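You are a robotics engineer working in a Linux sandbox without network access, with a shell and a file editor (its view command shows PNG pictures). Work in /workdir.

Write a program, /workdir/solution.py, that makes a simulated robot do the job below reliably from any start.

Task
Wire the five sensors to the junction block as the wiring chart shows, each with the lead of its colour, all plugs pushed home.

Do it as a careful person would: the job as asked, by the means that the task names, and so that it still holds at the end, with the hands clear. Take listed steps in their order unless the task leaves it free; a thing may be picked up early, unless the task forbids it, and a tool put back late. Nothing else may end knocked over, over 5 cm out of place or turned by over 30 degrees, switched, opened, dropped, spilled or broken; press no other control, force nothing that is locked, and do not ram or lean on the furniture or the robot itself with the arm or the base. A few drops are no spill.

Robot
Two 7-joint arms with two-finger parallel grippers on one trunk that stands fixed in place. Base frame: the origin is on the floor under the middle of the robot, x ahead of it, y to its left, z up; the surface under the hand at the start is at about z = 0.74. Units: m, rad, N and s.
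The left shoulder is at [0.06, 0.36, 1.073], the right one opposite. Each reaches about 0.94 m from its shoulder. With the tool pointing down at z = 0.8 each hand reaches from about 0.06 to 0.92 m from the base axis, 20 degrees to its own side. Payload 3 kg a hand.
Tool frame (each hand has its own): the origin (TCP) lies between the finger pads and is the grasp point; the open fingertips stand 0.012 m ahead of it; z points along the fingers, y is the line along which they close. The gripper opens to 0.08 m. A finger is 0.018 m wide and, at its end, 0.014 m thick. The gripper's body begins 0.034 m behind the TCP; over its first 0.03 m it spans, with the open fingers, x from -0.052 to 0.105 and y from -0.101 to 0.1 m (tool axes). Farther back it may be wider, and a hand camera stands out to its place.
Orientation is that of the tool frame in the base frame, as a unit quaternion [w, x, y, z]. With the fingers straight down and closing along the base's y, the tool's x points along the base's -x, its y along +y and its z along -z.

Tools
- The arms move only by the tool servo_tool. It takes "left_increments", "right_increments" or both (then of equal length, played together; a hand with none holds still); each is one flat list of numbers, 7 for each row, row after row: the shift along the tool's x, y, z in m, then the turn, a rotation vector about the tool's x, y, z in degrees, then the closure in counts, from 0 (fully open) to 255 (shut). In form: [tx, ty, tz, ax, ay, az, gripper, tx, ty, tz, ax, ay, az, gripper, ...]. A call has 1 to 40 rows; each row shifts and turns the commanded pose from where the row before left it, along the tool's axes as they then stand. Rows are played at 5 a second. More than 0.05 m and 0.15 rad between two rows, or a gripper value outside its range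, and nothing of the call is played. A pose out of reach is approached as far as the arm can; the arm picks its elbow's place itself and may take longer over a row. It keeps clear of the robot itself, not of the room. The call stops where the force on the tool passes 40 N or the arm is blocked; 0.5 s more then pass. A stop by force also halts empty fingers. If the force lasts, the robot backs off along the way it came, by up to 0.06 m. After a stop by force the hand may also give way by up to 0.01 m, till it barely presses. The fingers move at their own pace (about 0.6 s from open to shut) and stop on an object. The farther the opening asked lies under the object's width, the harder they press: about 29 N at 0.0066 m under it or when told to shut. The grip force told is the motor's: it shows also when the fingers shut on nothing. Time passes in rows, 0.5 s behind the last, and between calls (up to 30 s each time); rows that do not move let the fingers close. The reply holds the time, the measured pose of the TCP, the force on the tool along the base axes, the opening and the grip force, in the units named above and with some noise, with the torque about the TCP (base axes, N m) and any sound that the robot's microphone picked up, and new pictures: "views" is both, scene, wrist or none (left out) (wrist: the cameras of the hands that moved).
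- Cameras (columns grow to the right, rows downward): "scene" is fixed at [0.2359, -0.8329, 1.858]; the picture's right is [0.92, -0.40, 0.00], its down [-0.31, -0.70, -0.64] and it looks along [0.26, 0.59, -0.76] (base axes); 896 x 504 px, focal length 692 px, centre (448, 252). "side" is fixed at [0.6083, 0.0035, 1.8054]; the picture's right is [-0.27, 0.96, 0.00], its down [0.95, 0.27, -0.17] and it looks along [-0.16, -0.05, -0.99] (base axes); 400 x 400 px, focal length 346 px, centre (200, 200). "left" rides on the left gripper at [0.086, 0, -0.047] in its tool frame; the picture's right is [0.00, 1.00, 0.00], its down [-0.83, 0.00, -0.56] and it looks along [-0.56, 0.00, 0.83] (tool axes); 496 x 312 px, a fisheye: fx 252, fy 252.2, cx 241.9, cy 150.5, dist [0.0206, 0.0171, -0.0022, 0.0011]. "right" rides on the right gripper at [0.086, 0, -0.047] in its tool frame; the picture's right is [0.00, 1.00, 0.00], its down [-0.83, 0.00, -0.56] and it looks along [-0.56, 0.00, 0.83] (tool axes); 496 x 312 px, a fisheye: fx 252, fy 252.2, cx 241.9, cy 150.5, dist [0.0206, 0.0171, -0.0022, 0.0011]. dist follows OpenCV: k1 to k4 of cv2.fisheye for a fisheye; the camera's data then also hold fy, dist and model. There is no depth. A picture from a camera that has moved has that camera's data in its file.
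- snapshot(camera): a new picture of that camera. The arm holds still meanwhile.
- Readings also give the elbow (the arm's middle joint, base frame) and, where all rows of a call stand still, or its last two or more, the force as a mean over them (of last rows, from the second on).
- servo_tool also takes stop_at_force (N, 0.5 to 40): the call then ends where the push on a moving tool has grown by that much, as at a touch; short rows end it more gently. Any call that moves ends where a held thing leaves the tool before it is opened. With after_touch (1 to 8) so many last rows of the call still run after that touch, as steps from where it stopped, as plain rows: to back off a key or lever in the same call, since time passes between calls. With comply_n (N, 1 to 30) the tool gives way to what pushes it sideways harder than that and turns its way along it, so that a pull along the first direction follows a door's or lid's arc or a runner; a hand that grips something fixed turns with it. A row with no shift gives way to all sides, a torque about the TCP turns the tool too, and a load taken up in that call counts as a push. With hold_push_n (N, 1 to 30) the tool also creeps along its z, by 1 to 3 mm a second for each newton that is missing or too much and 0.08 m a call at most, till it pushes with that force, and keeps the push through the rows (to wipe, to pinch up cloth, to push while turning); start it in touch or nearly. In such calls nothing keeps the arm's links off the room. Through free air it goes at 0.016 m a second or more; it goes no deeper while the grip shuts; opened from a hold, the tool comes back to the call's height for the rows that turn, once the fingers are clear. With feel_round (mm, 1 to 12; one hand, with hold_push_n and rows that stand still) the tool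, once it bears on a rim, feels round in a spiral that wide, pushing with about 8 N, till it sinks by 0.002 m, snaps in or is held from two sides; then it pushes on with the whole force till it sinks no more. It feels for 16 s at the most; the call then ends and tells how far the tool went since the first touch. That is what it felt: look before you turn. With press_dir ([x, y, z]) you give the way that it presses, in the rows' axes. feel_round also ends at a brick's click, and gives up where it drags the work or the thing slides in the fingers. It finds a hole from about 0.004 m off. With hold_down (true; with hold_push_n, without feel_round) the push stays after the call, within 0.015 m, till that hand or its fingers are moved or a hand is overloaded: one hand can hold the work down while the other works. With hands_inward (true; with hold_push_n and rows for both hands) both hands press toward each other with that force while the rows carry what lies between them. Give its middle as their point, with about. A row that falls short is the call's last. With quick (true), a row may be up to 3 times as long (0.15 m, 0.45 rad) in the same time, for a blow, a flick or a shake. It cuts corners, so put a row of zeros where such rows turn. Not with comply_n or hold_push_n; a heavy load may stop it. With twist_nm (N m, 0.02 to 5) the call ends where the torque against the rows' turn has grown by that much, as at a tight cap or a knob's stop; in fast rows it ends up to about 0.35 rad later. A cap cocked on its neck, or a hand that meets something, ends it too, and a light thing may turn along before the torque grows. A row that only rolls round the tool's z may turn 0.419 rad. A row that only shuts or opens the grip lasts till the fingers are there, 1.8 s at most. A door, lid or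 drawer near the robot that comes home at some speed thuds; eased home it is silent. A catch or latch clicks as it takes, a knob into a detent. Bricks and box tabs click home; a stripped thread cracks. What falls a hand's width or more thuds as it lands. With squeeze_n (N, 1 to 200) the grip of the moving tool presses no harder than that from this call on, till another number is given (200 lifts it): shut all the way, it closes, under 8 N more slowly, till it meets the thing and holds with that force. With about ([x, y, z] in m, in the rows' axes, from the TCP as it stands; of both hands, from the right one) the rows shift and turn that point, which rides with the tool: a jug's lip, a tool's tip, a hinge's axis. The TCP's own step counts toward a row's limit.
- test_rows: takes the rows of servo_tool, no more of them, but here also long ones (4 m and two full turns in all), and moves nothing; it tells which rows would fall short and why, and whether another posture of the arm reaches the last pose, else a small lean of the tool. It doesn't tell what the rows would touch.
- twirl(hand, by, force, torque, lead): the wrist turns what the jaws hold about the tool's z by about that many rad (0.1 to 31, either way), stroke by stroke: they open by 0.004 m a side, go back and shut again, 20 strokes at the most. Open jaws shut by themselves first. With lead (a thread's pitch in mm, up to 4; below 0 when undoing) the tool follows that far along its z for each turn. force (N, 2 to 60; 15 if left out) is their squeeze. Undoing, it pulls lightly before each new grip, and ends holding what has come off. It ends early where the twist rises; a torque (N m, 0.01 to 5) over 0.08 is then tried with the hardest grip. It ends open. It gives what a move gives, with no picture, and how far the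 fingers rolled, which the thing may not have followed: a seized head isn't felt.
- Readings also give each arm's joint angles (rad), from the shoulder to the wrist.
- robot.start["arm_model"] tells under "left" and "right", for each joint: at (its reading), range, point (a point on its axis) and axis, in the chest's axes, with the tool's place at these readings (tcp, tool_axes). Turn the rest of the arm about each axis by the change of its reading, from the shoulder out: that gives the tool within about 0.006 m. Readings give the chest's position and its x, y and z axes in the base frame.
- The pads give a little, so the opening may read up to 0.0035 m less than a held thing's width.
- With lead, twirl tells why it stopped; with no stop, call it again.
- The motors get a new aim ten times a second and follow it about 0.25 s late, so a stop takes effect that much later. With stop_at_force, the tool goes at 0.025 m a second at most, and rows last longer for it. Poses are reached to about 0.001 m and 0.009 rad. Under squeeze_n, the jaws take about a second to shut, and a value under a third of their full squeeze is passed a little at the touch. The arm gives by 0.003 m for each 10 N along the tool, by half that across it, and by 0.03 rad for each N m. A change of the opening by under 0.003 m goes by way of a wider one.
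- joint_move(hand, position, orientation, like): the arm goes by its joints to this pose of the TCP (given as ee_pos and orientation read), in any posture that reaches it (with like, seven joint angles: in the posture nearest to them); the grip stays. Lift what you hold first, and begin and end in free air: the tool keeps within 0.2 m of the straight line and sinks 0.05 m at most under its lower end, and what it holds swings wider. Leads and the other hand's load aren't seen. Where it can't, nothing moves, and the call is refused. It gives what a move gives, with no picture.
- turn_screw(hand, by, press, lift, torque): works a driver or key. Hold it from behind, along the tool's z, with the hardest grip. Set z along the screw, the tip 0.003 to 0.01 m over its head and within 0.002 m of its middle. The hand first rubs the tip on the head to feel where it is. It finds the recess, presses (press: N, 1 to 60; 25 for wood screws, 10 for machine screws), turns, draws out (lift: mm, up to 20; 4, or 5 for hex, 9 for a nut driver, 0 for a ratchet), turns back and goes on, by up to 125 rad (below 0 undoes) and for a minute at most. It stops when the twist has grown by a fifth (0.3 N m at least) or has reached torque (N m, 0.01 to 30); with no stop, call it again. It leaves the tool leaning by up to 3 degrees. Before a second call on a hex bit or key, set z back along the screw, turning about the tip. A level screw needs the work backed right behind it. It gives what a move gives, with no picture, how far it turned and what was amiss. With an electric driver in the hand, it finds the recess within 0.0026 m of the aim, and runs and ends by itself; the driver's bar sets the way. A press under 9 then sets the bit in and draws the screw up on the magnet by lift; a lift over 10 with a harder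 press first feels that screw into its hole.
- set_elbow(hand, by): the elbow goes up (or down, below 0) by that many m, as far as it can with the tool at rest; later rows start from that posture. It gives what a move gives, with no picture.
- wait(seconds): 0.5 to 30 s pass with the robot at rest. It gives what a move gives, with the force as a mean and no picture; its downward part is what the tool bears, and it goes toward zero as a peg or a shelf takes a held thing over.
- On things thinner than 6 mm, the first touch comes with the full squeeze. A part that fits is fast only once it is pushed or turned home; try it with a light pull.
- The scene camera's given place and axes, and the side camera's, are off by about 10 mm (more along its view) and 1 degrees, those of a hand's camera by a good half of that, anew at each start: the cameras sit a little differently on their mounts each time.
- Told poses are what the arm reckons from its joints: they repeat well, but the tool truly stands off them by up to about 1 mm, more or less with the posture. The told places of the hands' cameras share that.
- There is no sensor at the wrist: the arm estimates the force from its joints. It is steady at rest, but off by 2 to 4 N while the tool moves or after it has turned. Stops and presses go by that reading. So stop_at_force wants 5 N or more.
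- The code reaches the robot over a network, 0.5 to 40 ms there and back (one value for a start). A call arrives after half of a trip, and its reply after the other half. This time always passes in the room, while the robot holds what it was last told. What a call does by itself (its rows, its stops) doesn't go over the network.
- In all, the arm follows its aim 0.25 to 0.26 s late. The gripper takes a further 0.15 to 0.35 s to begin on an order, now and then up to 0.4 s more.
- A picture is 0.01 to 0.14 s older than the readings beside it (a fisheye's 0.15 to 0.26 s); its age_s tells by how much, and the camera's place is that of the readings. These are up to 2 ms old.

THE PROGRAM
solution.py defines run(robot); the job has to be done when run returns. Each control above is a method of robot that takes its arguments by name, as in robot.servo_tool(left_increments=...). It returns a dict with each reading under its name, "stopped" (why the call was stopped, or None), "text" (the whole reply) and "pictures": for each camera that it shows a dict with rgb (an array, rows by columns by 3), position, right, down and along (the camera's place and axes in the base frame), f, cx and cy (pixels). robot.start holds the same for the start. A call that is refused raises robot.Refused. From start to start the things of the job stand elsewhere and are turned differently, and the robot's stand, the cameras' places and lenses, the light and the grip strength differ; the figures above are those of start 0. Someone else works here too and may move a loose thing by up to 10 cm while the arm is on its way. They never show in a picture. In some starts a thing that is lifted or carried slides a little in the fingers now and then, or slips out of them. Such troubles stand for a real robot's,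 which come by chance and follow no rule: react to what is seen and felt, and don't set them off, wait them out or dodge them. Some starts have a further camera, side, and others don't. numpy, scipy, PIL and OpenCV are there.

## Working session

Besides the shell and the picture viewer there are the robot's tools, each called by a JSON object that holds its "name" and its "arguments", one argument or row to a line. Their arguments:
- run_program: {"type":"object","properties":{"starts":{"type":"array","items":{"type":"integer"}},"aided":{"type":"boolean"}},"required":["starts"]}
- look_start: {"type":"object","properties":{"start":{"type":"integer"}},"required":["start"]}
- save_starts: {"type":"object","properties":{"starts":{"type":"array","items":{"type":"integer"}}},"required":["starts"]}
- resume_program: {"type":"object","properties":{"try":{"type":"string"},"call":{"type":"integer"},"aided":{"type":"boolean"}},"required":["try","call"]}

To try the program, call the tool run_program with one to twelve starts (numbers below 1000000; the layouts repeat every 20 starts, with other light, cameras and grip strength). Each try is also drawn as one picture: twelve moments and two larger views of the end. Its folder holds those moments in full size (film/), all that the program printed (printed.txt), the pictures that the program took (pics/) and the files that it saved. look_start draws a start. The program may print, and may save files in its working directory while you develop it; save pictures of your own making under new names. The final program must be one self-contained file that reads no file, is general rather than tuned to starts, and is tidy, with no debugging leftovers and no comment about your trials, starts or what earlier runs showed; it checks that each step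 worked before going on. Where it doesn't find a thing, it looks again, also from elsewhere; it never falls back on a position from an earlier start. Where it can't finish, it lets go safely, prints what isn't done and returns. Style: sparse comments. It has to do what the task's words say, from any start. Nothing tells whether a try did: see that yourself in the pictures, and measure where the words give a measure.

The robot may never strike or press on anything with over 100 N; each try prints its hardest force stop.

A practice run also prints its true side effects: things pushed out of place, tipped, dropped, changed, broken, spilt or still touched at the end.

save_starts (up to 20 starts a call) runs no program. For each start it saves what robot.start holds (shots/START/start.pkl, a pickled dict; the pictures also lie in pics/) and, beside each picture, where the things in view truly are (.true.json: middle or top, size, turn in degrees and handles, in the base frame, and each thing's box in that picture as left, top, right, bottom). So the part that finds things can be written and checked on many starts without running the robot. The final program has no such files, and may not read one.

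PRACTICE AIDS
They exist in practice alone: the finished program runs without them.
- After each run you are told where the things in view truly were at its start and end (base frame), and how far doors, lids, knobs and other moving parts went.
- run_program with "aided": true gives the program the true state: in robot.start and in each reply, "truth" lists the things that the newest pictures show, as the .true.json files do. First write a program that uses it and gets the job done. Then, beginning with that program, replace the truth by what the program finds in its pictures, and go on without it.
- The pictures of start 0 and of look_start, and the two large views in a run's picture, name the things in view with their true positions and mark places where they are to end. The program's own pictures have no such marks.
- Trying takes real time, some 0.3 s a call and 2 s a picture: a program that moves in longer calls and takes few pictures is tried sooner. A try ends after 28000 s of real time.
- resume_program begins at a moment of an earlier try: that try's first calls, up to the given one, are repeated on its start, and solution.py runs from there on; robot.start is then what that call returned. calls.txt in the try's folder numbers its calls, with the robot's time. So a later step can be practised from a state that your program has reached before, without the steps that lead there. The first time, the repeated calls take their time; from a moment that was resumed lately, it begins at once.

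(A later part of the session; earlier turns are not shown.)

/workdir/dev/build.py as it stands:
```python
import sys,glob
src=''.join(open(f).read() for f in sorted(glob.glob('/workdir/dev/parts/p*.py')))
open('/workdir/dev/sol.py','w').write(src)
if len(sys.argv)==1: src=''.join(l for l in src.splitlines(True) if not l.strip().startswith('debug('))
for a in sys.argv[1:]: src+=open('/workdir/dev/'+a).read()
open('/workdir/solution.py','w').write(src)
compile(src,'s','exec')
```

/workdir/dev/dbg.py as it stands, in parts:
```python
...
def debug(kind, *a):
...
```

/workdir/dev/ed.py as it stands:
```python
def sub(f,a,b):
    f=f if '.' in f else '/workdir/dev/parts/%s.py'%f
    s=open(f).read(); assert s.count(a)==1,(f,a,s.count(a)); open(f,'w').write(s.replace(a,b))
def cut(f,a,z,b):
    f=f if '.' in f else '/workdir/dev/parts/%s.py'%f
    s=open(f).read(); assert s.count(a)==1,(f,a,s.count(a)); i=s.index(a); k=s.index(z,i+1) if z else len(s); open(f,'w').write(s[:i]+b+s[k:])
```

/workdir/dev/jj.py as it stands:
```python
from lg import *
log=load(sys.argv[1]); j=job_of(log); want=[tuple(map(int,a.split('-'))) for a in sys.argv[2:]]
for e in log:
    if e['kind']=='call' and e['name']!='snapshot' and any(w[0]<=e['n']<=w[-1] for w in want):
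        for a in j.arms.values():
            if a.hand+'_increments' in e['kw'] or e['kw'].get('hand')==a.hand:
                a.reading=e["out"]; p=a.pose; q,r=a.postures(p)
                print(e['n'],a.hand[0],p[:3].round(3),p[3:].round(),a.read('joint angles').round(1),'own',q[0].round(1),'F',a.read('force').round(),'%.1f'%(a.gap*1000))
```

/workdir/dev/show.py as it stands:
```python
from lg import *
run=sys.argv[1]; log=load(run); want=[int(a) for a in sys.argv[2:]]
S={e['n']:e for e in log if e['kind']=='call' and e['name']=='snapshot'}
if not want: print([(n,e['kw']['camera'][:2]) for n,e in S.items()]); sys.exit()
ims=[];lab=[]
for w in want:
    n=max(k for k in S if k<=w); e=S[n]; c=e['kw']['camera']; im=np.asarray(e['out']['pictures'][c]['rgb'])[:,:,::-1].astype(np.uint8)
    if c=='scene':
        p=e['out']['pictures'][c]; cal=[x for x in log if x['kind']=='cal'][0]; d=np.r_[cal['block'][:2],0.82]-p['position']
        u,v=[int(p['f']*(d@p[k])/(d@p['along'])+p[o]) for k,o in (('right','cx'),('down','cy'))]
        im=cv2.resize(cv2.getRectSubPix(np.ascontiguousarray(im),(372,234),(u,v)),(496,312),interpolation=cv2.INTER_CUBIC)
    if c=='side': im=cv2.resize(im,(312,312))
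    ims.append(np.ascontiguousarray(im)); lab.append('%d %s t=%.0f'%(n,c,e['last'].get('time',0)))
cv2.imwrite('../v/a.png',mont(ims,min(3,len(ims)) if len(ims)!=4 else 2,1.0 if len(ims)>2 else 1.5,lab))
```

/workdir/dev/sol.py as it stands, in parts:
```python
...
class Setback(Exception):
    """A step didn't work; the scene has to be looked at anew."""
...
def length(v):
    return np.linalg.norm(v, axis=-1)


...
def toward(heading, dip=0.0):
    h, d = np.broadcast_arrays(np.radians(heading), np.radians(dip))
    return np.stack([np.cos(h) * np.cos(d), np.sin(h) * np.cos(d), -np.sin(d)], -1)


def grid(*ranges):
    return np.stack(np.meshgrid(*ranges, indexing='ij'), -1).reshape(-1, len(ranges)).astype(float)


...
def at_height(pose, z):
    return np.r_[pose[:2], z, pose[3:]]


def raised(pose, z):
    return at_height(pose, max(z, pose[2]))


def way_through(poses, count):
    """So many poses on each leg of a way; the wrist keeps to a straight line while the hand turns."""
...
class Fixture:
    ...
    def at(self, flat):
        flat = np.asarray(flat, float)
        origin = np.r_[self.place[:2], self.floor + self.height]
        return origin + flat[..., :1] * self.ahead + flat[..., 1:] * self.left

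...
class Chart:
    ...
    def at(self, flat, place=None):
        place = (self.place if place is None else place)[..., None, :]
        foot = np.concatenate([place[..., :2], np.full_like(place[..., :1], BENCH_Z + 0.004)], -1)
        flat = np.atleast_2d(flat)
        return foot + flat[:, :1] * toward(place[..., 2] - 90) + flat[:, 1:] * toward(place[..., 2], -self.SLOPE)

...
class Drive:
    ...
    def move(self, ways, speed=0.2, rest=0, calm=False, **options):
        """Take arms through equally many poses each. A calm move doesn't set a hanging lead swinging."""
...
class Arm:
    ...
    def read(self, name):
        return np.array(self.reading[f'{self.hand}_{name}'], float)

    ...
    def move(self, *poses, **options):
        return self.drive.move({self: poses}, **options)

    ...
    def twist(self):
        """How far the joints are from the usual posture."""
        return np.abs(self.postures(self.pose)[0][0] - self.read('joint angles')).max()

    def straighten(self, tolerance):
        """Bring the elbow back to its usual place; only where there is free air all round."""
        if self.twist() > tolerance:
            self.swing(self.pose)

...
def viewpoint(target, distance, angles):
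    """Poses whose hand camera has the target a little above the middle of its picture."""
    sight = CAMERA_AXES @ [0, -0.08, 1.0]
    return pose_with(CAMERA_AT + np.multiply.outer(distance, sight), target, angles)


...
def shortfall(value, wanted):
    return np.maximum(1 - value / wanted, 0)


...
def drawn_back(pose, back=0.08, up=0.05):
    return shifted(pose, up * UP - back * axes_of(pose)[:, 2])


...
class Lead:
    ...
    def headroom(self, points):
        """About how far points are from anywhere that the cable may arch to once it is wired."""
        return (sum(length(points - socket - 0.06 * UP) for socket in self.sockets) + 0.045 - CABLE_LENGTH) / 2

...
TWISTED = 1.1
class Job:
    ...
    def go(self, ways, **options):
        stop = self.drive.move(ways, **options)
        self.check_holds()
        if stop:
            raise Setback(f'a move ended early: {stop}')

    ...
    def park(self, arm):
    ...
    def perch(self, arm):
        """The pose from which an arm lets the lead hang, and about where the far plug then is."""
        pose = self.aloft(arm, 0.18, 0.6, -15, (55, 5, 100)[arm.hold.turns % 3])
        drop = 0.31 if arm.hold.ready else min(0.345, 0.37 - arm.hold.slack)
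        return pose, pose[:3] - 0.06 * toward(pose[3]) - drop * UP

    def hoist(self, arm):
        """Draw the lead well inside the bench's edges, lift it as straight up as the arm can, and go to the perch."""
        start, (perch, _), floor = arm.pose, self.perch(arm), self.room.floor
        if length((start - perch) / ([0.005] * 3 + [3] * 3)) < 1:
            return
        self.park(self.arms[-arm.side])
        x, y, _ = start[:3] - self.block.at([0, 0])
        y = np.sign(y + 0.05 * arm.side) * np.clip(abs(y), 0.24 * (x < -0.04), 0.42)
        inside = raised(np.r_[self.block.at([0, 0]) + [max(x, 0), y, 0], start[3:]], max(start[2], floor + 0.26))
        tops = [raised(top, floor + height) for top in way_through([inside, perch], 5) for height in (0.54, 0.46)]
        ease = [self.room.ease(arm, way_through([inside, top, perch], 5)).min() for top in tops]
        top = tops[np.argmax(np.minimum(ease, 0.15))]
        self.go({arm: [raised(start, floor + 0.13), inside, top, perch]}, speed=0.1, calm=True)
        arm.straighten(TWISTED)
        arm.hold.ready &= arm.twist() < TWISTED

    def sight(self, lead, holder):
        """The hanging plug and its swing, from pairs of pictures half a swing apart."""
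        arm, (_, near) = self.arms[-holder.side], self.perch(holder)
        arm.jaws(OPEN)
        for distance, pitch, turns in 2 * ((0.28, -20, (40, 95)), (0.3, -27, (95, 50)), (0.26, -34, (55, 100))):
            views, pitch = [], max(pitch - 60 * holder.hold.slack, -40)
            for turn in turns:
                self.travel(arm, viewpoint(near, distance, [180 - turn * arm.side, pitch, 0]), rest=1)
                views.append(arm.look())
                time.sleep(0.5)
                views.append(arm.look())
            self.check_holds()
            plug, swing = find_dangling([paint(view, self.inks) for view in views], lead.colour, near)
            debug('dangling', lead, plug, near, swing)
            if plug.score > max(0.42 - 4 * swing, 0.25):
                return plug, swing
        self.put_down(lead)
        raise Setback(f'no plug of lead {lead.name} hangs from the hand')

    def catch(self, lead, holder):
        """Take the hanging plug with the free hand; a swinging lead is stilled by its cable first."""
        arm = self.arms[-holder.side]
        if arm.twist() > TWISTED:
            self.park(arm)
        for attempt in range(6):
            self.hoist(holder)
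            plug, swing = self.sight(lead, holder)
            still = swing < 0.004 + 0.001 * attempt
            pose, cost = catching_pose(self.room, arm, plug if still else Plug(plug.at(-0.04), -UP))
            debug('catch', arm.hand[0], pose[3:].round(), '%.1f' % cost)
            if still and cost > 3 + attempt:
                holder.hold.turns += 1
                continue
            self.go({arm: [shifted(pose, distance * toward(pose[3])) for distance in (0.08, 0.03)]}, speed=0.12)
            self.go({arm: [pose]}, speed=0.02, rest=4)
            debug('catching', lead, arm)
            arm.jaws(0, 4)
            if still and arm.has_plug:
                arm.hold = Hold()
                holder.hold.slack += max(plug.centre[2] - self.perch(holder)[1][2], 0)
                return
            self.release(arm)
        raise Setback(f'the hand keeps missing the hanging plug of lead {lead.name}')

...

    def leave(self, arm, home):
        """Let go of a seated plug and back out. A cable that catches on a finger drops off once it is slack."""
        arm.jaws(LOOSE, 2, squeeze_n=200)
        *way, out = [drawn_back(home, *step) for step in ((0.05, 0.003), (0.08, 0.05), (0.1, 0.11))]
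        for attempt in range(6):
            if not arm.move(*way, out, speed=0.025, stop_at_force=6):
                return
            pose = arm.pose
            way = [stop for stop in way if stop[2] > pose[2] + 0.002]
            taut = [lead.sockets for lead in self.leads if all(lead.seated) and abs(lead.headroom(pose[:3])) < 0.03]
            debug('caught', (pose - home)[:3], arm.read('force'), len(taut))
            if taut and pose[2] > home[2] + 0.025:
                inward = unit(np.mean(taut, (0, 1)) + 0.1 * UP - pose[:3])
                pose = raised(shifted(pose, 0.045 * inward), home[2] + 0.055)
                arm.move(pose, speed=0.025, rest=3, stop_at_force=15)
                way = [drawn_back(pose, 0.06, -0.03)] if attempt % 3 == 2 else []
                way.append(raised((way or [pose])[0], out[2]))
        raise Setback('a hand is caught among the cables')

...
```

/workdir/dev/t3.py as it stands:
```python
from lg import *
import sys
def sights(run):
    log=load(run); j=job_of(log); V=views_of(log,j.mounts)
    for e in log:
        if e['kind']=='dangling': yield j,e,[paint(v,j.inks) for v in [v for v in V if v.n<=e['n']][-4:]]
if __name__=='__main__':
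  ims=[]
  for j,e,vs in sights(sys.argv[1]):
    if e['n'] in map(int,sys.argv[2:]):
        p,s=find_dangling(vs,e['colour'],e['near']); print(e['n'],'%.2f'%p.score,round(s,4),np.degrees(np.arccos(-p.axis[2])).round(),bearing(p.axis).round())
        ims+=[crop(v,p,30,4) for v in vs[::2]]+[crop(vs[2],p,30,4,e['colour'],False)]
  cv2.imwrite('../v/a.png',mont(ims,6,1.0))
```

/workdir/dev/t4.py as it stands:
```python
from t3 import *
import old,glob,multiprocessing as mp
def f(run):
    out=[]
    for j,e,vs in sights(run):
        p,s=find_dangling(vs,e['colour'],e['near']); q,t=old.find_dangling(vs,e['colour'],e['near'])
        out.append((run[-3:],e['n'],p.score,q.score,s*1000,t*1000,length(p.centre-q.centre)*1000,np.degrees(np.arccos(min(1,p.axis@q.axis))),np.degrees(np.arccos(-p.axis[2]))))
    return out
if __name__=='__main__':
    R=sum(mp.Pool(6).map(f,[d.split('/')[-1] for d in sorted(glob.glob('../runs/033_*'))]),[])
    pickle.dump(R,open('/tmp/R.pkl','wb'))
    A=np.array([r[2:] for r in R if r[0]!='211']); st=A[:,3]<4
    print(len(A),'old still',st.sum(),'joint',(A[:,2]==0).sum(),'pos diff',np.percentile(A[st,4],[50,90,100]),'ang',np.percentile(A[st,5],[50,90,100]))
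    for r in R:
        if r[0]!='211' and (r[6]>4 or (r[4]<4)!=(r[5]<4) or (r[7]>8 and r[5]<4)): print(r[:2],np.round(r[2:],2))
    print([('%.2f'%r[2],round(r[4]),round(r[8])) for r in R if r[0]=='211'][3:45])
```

```bash
cd /workdir/dev && cat > e.py <<'E'
from ed import *
cut('p7','    def hoist(self, arm):','    def sight(','''    def hoist(self, arm):
        """Draw the lead well inside the bench's edges, lift it as straight up as the arm can, and go to the perch."""
        start, (perch, _), floor = arm.pose, self.perch(arm), self.room.floor
        if length((start - perch) / ([0.005] * 3 + [3] * 3)) < 1:
            return
        self.park(self.arms[-arm.side])
        x, y, _ = start[:3] - self.block.at([0, 0])
        inward = [max(-x, 0), np.sign(y + 0.05 * arm.side) * np.clip(abs(y), 0.24 * (x < -0.04), 0.42) - y, 0]
        choices = grid((0, 0.5, 1), (0, 0.4), (0, 0.3, 0.6, 1), (0, 0.08))
        ways = []
        for undrawn, turned, carried, lower in choices:
            inside = raised(start + np.r_[np.multiply(inward, 1 - undrawn), turned * (perch - start)[3:]], floor + 0.26)
            top = raised(at_height(inside + carried * (perch - inside), inside[2]), floor + 0.54 - lower)
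            ways.append([raised(start, floor + 0.13), inside, top, perch])
        ease = self.room.ease(arm, np.concatenate([way_through(way, 3) for way in ways])).reshape(len(ways), -1)
        cost = 10 * shortfall(ease, 0.15).sum(1) + choices @ [2, 1, 1, 3]
        debug('hoist', choices[np.argmin(cost)], '%.1f' % cost.min())
        self.go({arm: ways[np.argmin(cost)]}, speed=0.1, calm=True)
        arm.straighten(TWISTED)
        arm.hold.ready &= arm.twist() < TWISTED

''')
sub('p7','def sight(self, lead, holder):','def sight(self, lead, holder, berth):')
sub('p7','viewpoint(near, distance, [180','viewpoint(near, distance + berth, [180')
sub('p7','plug, swing = self.sight(lead, holder)','plug, swing = self.sight(lead, holder, 0.03 * (attempt // 2))')
sub('p7','''        raise Setback(f'the hand keeps missing''','''        holder.hold.turns += 1
        raise Setback(f'the hand keeps missing''')
cut('p7','            taut = [lead.sockets for lead','        raise Setback(\'a hand is caught','''            debug('caught', (pose - home)[:3], arm.read('force'))
            if pose[2] > home[2] + 0.025:
                arm.move(self.unhooking(arm, home), speed=0.025, rest=3, stop_at_force=15)
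                way = [drawn_back(arm.pose, 0.05, -0.02)] if attempt % 3 == 2 else []
                way.append(raised((way or [arm.pose])[0], out[2]))
''')
sub('p7','''    def leave(self, arm, home):
        """Let go of a seated plug and back out. A cable that catches on a finger drops off once it is slack."""
''','''    def unhooking(self, arm, home):
        """A pose, shifted and turned toward the pull, in which a cable that has caught on a finger drops off."""
        pose, other = arm.pose, self.arms[-arm.side]
        taut = [lead.sockets for lead in self.leads if all(lead.seated) and abs(lead.headroom(pose[:3])) < 0.03]
        pull = np.mean(taut or [[home[:3], other.pose[:3]]], (0, 1)) - pose[:3]
        aside = toward(pose[3] + 90)
        return raised(pose + np.sign(pull @ aside) * np.r_[0.05 * aside, -20, 0, 0], home[2] + 0.055)

    def leave(self, arm, home):
        """Let go of a seated plug and back out, feeling for a cable on a finger."""
''')
E
python3 e.py && python3 build.py && python3 mkres.py 033_start217 02333 "robot.snapshot(camera='scene'); L.look(); R.look()
j.leave(L, shifted(L.pose, 0.0013 * UP))
robot.snapshot(camera='scene'); L.look(); R.look()
j.insert(O, R, 0); j.audit()"
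```

```text
(no output)
```

{"name": "resume_program", "arguments": {
  "try": "033_start217",
  "call": 320
}}

```text
start 217: the program crashed; ended at 724 s after 11 calls; force stops 0; side effects: sw orange lead a is still touched; picture: runs/034_start217/film.png
truly, at the start (base frame, m): yellow lead middle [0.566, -0.395, 0.743]; yellow plug middle [0.536, -0.285, 0.747], turned -180.0 degrees; yellow plug middle [0.584, -0.282, 0.747], turned 5.0 degrees; orange lead middle [0.308, 0.195, 0.743]; orange plug middle [0.351, 0.089, 0.747], turned -146.0 degrees; orange plug middle [0.39, 0.116, 0.747], turned -146.0 degrees; green lead middle [0.601, 0.276, 0.743]; green plug middle [0.617, 0.163, 0.747], turned -164.0 degrees; green plug middle [0.662, 0.18, 0.747], turned -174.0 degrees; purple lead middle [0.494, -0.408, 0.743]; purple plug middle [0.439, -0.308, 0.747], turned -166.0 degrees; purple plug middle [0.484, -0.294, 0.747], turned 19.0 degrees; black lead middle [0.503, 0.288, 0.743]; black plug middle [0.448, 0.187, 0.747], turned 159.0 degrees; black plug middle [0.494, 0.173, 0.747], turned 149.0 degrees; wiring chart middle [0.84, 0.068, 0.873], turned -92.0 degrees
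truly, at the end (base frame, m): yellow lead middle [0.566, -0.396, 0.743]; yellow plug middle [0.541, -0.285, 0.747], turned 175.0 degrees; yellow plug middle [0.584, -0.282, 0.747], turned 5.0 degrees; orange lead middle [0.564, 0.058, 0.952]; orange plug middle [0.486, 0.018, 1.008], turned -92.0 degrees; orange plug middle [0.612, 0.009, 0.814], turned 21.0 degrees; green lead middle [0.528, -0.1, 0.889]; green plug middle [0.612, -0.05, 0.813], turned 72.0 degrees; green plug middle [0.433, -0.074, 0.787], turned 109.0 degrees; purple lead middle [0.584, -0.011, 0.843]; purple plug middle [0.612, -0.109, 0.814], turned 67.0 degrees; purple plug middle [0.482, -0.026, 0.787], turned -16.0 degrees; black lead middle [0.546, -0.151, 0.903]; black plug middle [0.612, -0.17, 0.813], turned -23.0 degrees; black plug middle [0.482, -0.122, 0.787], turned -173.0 degrees; wiring chart middle [0.84, 0.068, 0.873], turned -92.0 degrees
Traceback (most recent call last):
  File "solution.py", line 1915, in run
    _run(REC)
    ~~~~^^^^^
  File "solution.py", line 1882, in run
    j.insert(O, R, 0); j.audit()
    ~~~~~~~~^^^^^^^^^
  File "solution.py", line 1673, in insert
    held = self.inspect(lead, arm, self.abreast() if other.hold else {
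  File "solution.py", line 1640, in inspect
    self.go({arm: ways[arm] + [poses[0]], other: ways[other] + [lookout]}, speed=0.12)
    ~~~~~~~^^^^^^^^^^^^^^^^^^^^^^^^^^^^^^^^^^^^^^^^^^^^^^^^^^^^^^^^^^^^^^^^^^^^^^^^^^^
  File "solution.py", line 1244, in go
    self.check_holds()
    ~~~~~~~~~~~~~~~~^^
  File "solution.py", line 1260, in check_holds
    raise Setback('the lead has slipped')
<run_path>.Setback: the lead has slipped
```

```bash
cd /workdir/dev && cut -c1-200 ../runs/034_start217/out.txt; python3 jj.py 034_start217 1-11 | cut -c1-45,120-; python3 show.py 034_start217 1 2 3 8 9 10
```

```text
0 t=0 survey [0 0 0 0] [ 0.4575 -0.0499  0.0939] 0.7400465815600908 ['B1 to X5', 'B2 to X1', 'B3 to X7', 'B4 to X2', 'B5 to X4'] [([ 0.4, -0.2, -0.1]), ([-0.4,  0.2,  0. ])]
   [5 t=708] stopped in row 14 (left hand): the force on the tool changed by as much as was asked; the commanded pose now lies on the row's line, as far along as the tool got
5 t=708 caught [-0.0107  0.0348  0.0397] [-0.8 -4.1  0.1]
4 l [0.611 0.019 0.822] [105. -47.  -0.] [ 0.F [ 2. -1. -1.] 25.7
5 l [0.599 0.054 0.863] [105. -46.  -0.] [ 0.F [-1. -4.  0.] 25.7
6 l [0.551 0.043 0.879] [ 85. -46.  -0.] [ 0.F [ 0.  1. -0.] 26.1
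7 l [0.589 0.087 1.003] [105. -46.  -0.] [ 0.F [-2. -1. -1.] 26.1
11 r [0.485 0.01  1.019] [195. -10. -32.] [-0 F [ 1. -3.  3.] 12.5
11 l [0.553 0.111 1.085] [181.  18.  45.] [ 0 F [-3.  0.  2.] 26.1
```

View /workdir/v/a.png

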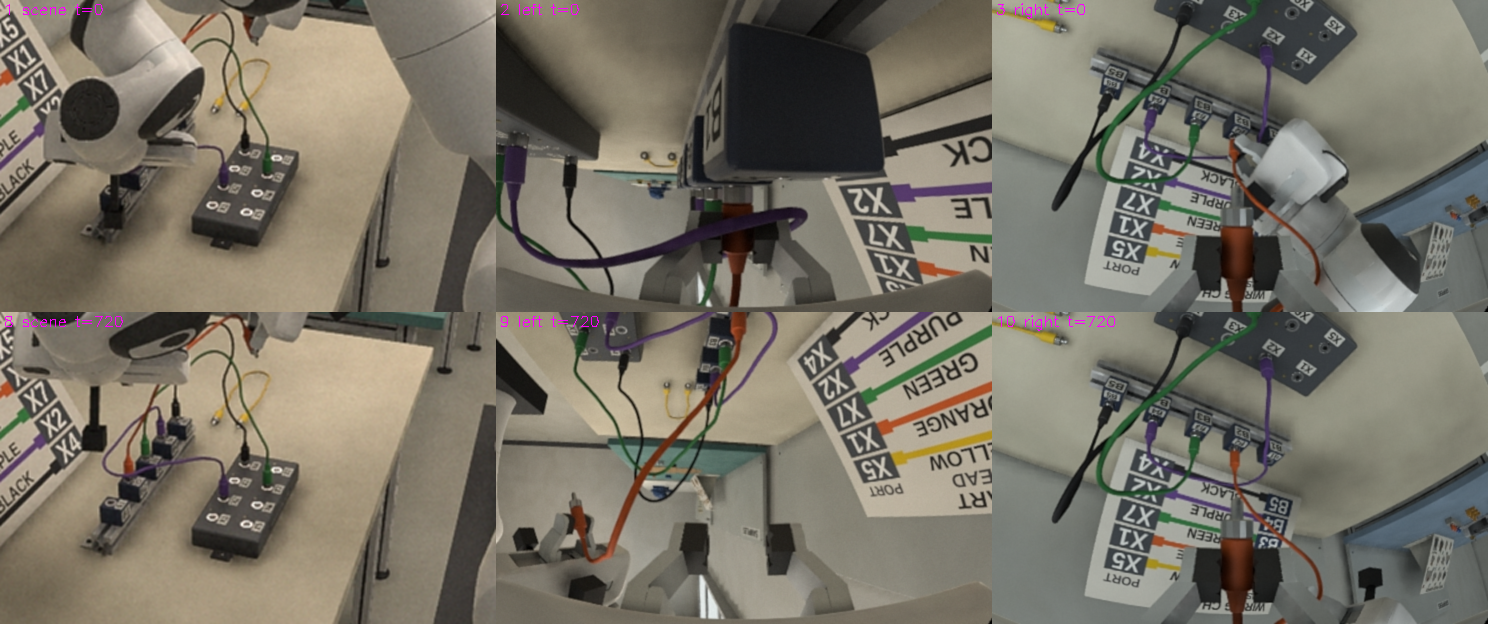

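```bash
cd /workdir/dev && cat > e.py <<'E'
from ed import *
sub('p7','arm.move(*way, out, speed=0.025, stop_at_force=6)','arm.move(*way, out, speed=0.016, stop_at_force=6)')
E
python3 e.py; python3 build.py; grep -h caught ../runs/033_start2{12,21}/out.txt | cut -c1-30; python3 mkres.py 033_start212 02333 "L.hold = None; L.look()
j.leave(L, shifted(L.pose, 0.001 * UP))
robot.snapshot(camera='scene'); L.look()
j.insert(O, R, 0); j.audit()"
```

```text
357 t=782 caught [-0.0195  0.0
298 t=662 caught [-0.0203  0.0
```

{"name": "resume_program", "arguments": {
  "try": "033_start212",
  "call": 355
}}

```text
start 212: the program ran to its end; ended at 862 s after 38 calls; force stops 0; side effects: none; picture: runs/035_start212/film.png
truly, at the start (base frame, m): yellow lead middle [0.661, -0.364, 0.743]; yellow plug middle [0.698, -0.256, 0.747], turned 146.0 degrees; yellow plug middle [0.739, -0.281, 0.747], turned -29.0 degrees; orange lead middle [0.564, 0.229, 0.744]; orange plug middle [0.542, 0.115, 0.747], turned 176.0 degrees; orange plug middle [0.567, 0.121, 0.747], turned -10.0 degrees; green lead middle [0.72, 0.265, 0.743]; green plug middle [0.699, 0.153, 0.747], turned 178.0 degrees; green plug middle [0.747, 0.154, 0.747], turned 168.0 degrees; purple lead middle [0.488, -0.379, 0.743]; purple plug middle [0.491, -0.265, 0.747], turned 164.0 degrees; purple plug middle [0.537, -0.276, 0.747], turned -11.0 degrees; black lead middle [0.617, 0.237, 0.744]; black plug middle [0.616, 0.125, 0.747], turned 8.0 degrees; black plug middle [0.661, 0.129, 0.747], turned 13.0 degrees
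truly, at the end (base frame, m): yellow lead middle [0.667, -0.368, 0.743]; yellow plug middle [0.698, -0.257, 0.747], turned -24.0 degrees; yellow plug middle [0.74, -0.281, 0.747], turned 134.0 degrees; orange lead middle [0.703, -0.034, 0.883]; orange plug middle [0.762, 0.01, 0.813], turned 157.0 degrees; orange plug middle [0.632, 0.022, 0.787], turned 152.0 degrees; green lead middle [0.681, -0.086, 0.893]; green plug middle [0.582, -0.074, 0.787], turned -93.0 degrees; green plug middle [0.762, -0.05, 0.813], turned -34.0 degrees; purple lead middle [0.733, -0.01, 0.852]; purple plug middle [0.762, -0.108, 0.815], turned 68.0 degrees; purple plug middle [0.633, -0.026, 0.787], turned -19.0 degrees; black lead middle [0.711, -0.096, 0.878]; black plug middle [0.762, -0.17, 0.813], turned 19.0 degrees; black plug middle [0.633, -0.122, 0.788], turned 28.0 degrees; wiring chart middle [0.97, 0.074, 0.873], turned -96.0 degrees
```

```bash
cd /workdir/dev && tail -n +2 ../runs/035_start212/out.txt | cut -c1-200; python3 mkres.py 033_start221 02333 "L.hold = None; L.look()
j.leave(L, shifted(L.pose, 0.001 * UP))
robot.snapshot(camera='scene'); L.look()
j.insert(O, R, 0); j.audit()"
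```

```text
   [3 t=784] stopped in row 28 (left hand): the force on the tool changed by as much as was asked; the commanded pose now lies on the row's line, as far along as the tool got
3 t=784 caught [-0.0194  0.0325  0.0629] [ 0.2 -3.5  0.2]
15 t=808 held 0.53 along -8.4 under 8.9 tilt 42.9  12.8
15 t=808 insertion right [155. -47.] 0.5
18 t=817 hover  [] None
   [19 t=820] heard: snap
19 t=820 pushed [-0.5  0.3 -1.4] [ 0.2 -0.5  2.1] None
38 t=862 audit o0+ 1.01 0.3 | o1+ 1.00 0.3 | g0+ 0.86 0.3 | g1+ 0.80 -0.3 | p0+ 1.02 0.0 | p1+ 1.18 2.3 | b0+ 0.89 -0.7 | b1+ 0.85 -0.3
```

{"name": "resume_program", "arguments": {
  "try": "033_start221",
  "call": 296
}}

```text
start 221: the program ran to its end; ended at 743 s after 39 calls; force stops 0; side effects: none; picture: runs/036_start221/film.png
truly, at the start (base frame, m): yellow lead middle [0.635, -0.322, 0.744]; yellow plug middle [0.666, -0.212, 0.747], turned -27.0 degrees; yellow plug middle [0.709, -0.235, 0.747], turned -30.0 degrees; orange lead middle [0.552, 0.188, 0.743]; orange plug middle [0.489, 0.095, 0.747], turned -14.0 degrees; orange plug middle [0.534, 0.075, 0.747], turned -20.0 degrees; green lead middle [0.772, 0.322, 0.743]; green plug middle [0.724, 0.218, 0.747], turned 164.0 degrees; green plug middle [0.771, 0.207, 0.747], turned 154.0 degrees; purple lead middle [0.627, -0.348, 0.746]; purple plug middle [0.54, -0.27, 0.748], turned 3.0 degrees; purple plug middle [0.583, -0.245, 0.747], turned 25.0 degrees; black lead middle [0.51, 0.279, 0.744]; black plug middle [0.488, 0.165, 0.747], turned -179.0 degrees; black plug middle [0.556, 0.172, 0.747], turned -124.0 degrees; wiring chart middle [0.94, -0.129, 0.873], turned -98.0 degrees
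truly, at the end (base frame, m): yellow lead middle [0.686, -0.263, 0.744]; yellow plug middle [0.639, -0.362, 0.748], turned -8.0 degrees; yellow plug middle [0.675, -0.372, 0.747], turned -175.0 degrees; orange lead middle [0.707, -0.042, 0.866]; orange plug middle [0.762, 0.01, 0.813], turned 114.0 degrees; orange plug middle [0.632, 0.022, 0.787], turned -162.0 degrees; green lead middle [0.678, -0.108, 0.875]; green plug middle [0.582, -0.074, 0.787], turned -69.0 degrees; green plug middle [0.762, -0.05, 0.813], turned -63.0 degrees; purple lead middle [0.732, -0.009, 0.854]; purple plug middle [0.762, -0.108, 0.815], turned 72.0 degrees; purple plug middle [0.633, -0.025, 0.787], turned -19.0 degrees; black lead middle [0.681, -0.144, 0.902]; black plug middle [0.762, -0.17, 0.813], turned -61.0 degrees; black plug middle [0.631, -0.122, 0.788], turned 131.0 degrees
```

```bash
cd /workdir/dev && tail -n +2 ../runs/036_start221/out.txt | cut -c1-200
```

```text
   [3 t=664] stopped in row 26 (left hand): the force on the tool changed by as much as was asked; the commanded pose now lies on the row's line, as far along as the tool got
3 t=664 caught [-0.0202  0.0335  0.0552] [-0.1 -2.7 -1.3]
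15 t=688 held 0.45 along -6.0 under 8.8 tilt 42.5  12.9
15 t=688 insertion right [155. -48.] 0.5
18 t=696 hover  [] None
   [19 t=700] heard: snap
19 t=700 pushed [ 0.7 -0.4 -0.4] [2.5 1.6 1.5] None
39 t=743 audit o0+ 0.96 0.5 | o1+ 1.05 -0.3 | g0+ 0.87 0.5 | g1+ 0.80 0.5 | p0+ 1.02 0.5 | p1+ 1.22 1.7 | b0+ 0.69 -0.7 | b1+ 0.70 -0.5
```

```bash
cd /workdir/dev && python3 build.py hook.py dbg.py && sed -i "s|R=sum(mp.Pool(6).*|R=sum(map(f,['033_start210','033_start216','033_start218','033_start219']),[])|" t4.py && time timeout 550 python3 t4.py
```

```text
53 old still 31 joint 20 pos diff [0.3182 0.5304 1.207 ] ang [0.9601 2.347  4.0599]
('218', 64) [ 0.43  0.41 24.64 23.45  5.78  2.42 13.6 ]
('218', 262) [  0.16   0.07   0.    55.87 109.57   4.23  16.73]
('219', 75) [ 0.36  0.27 32.14 45.64 18.91  5.84 14.47]
('219', 250) [ 0.53  0.47 25.53 36.51 23.24 16.04 21.49]
[]
real	4m35.073s
user	4m5.266s
sys	0m37.870s
```

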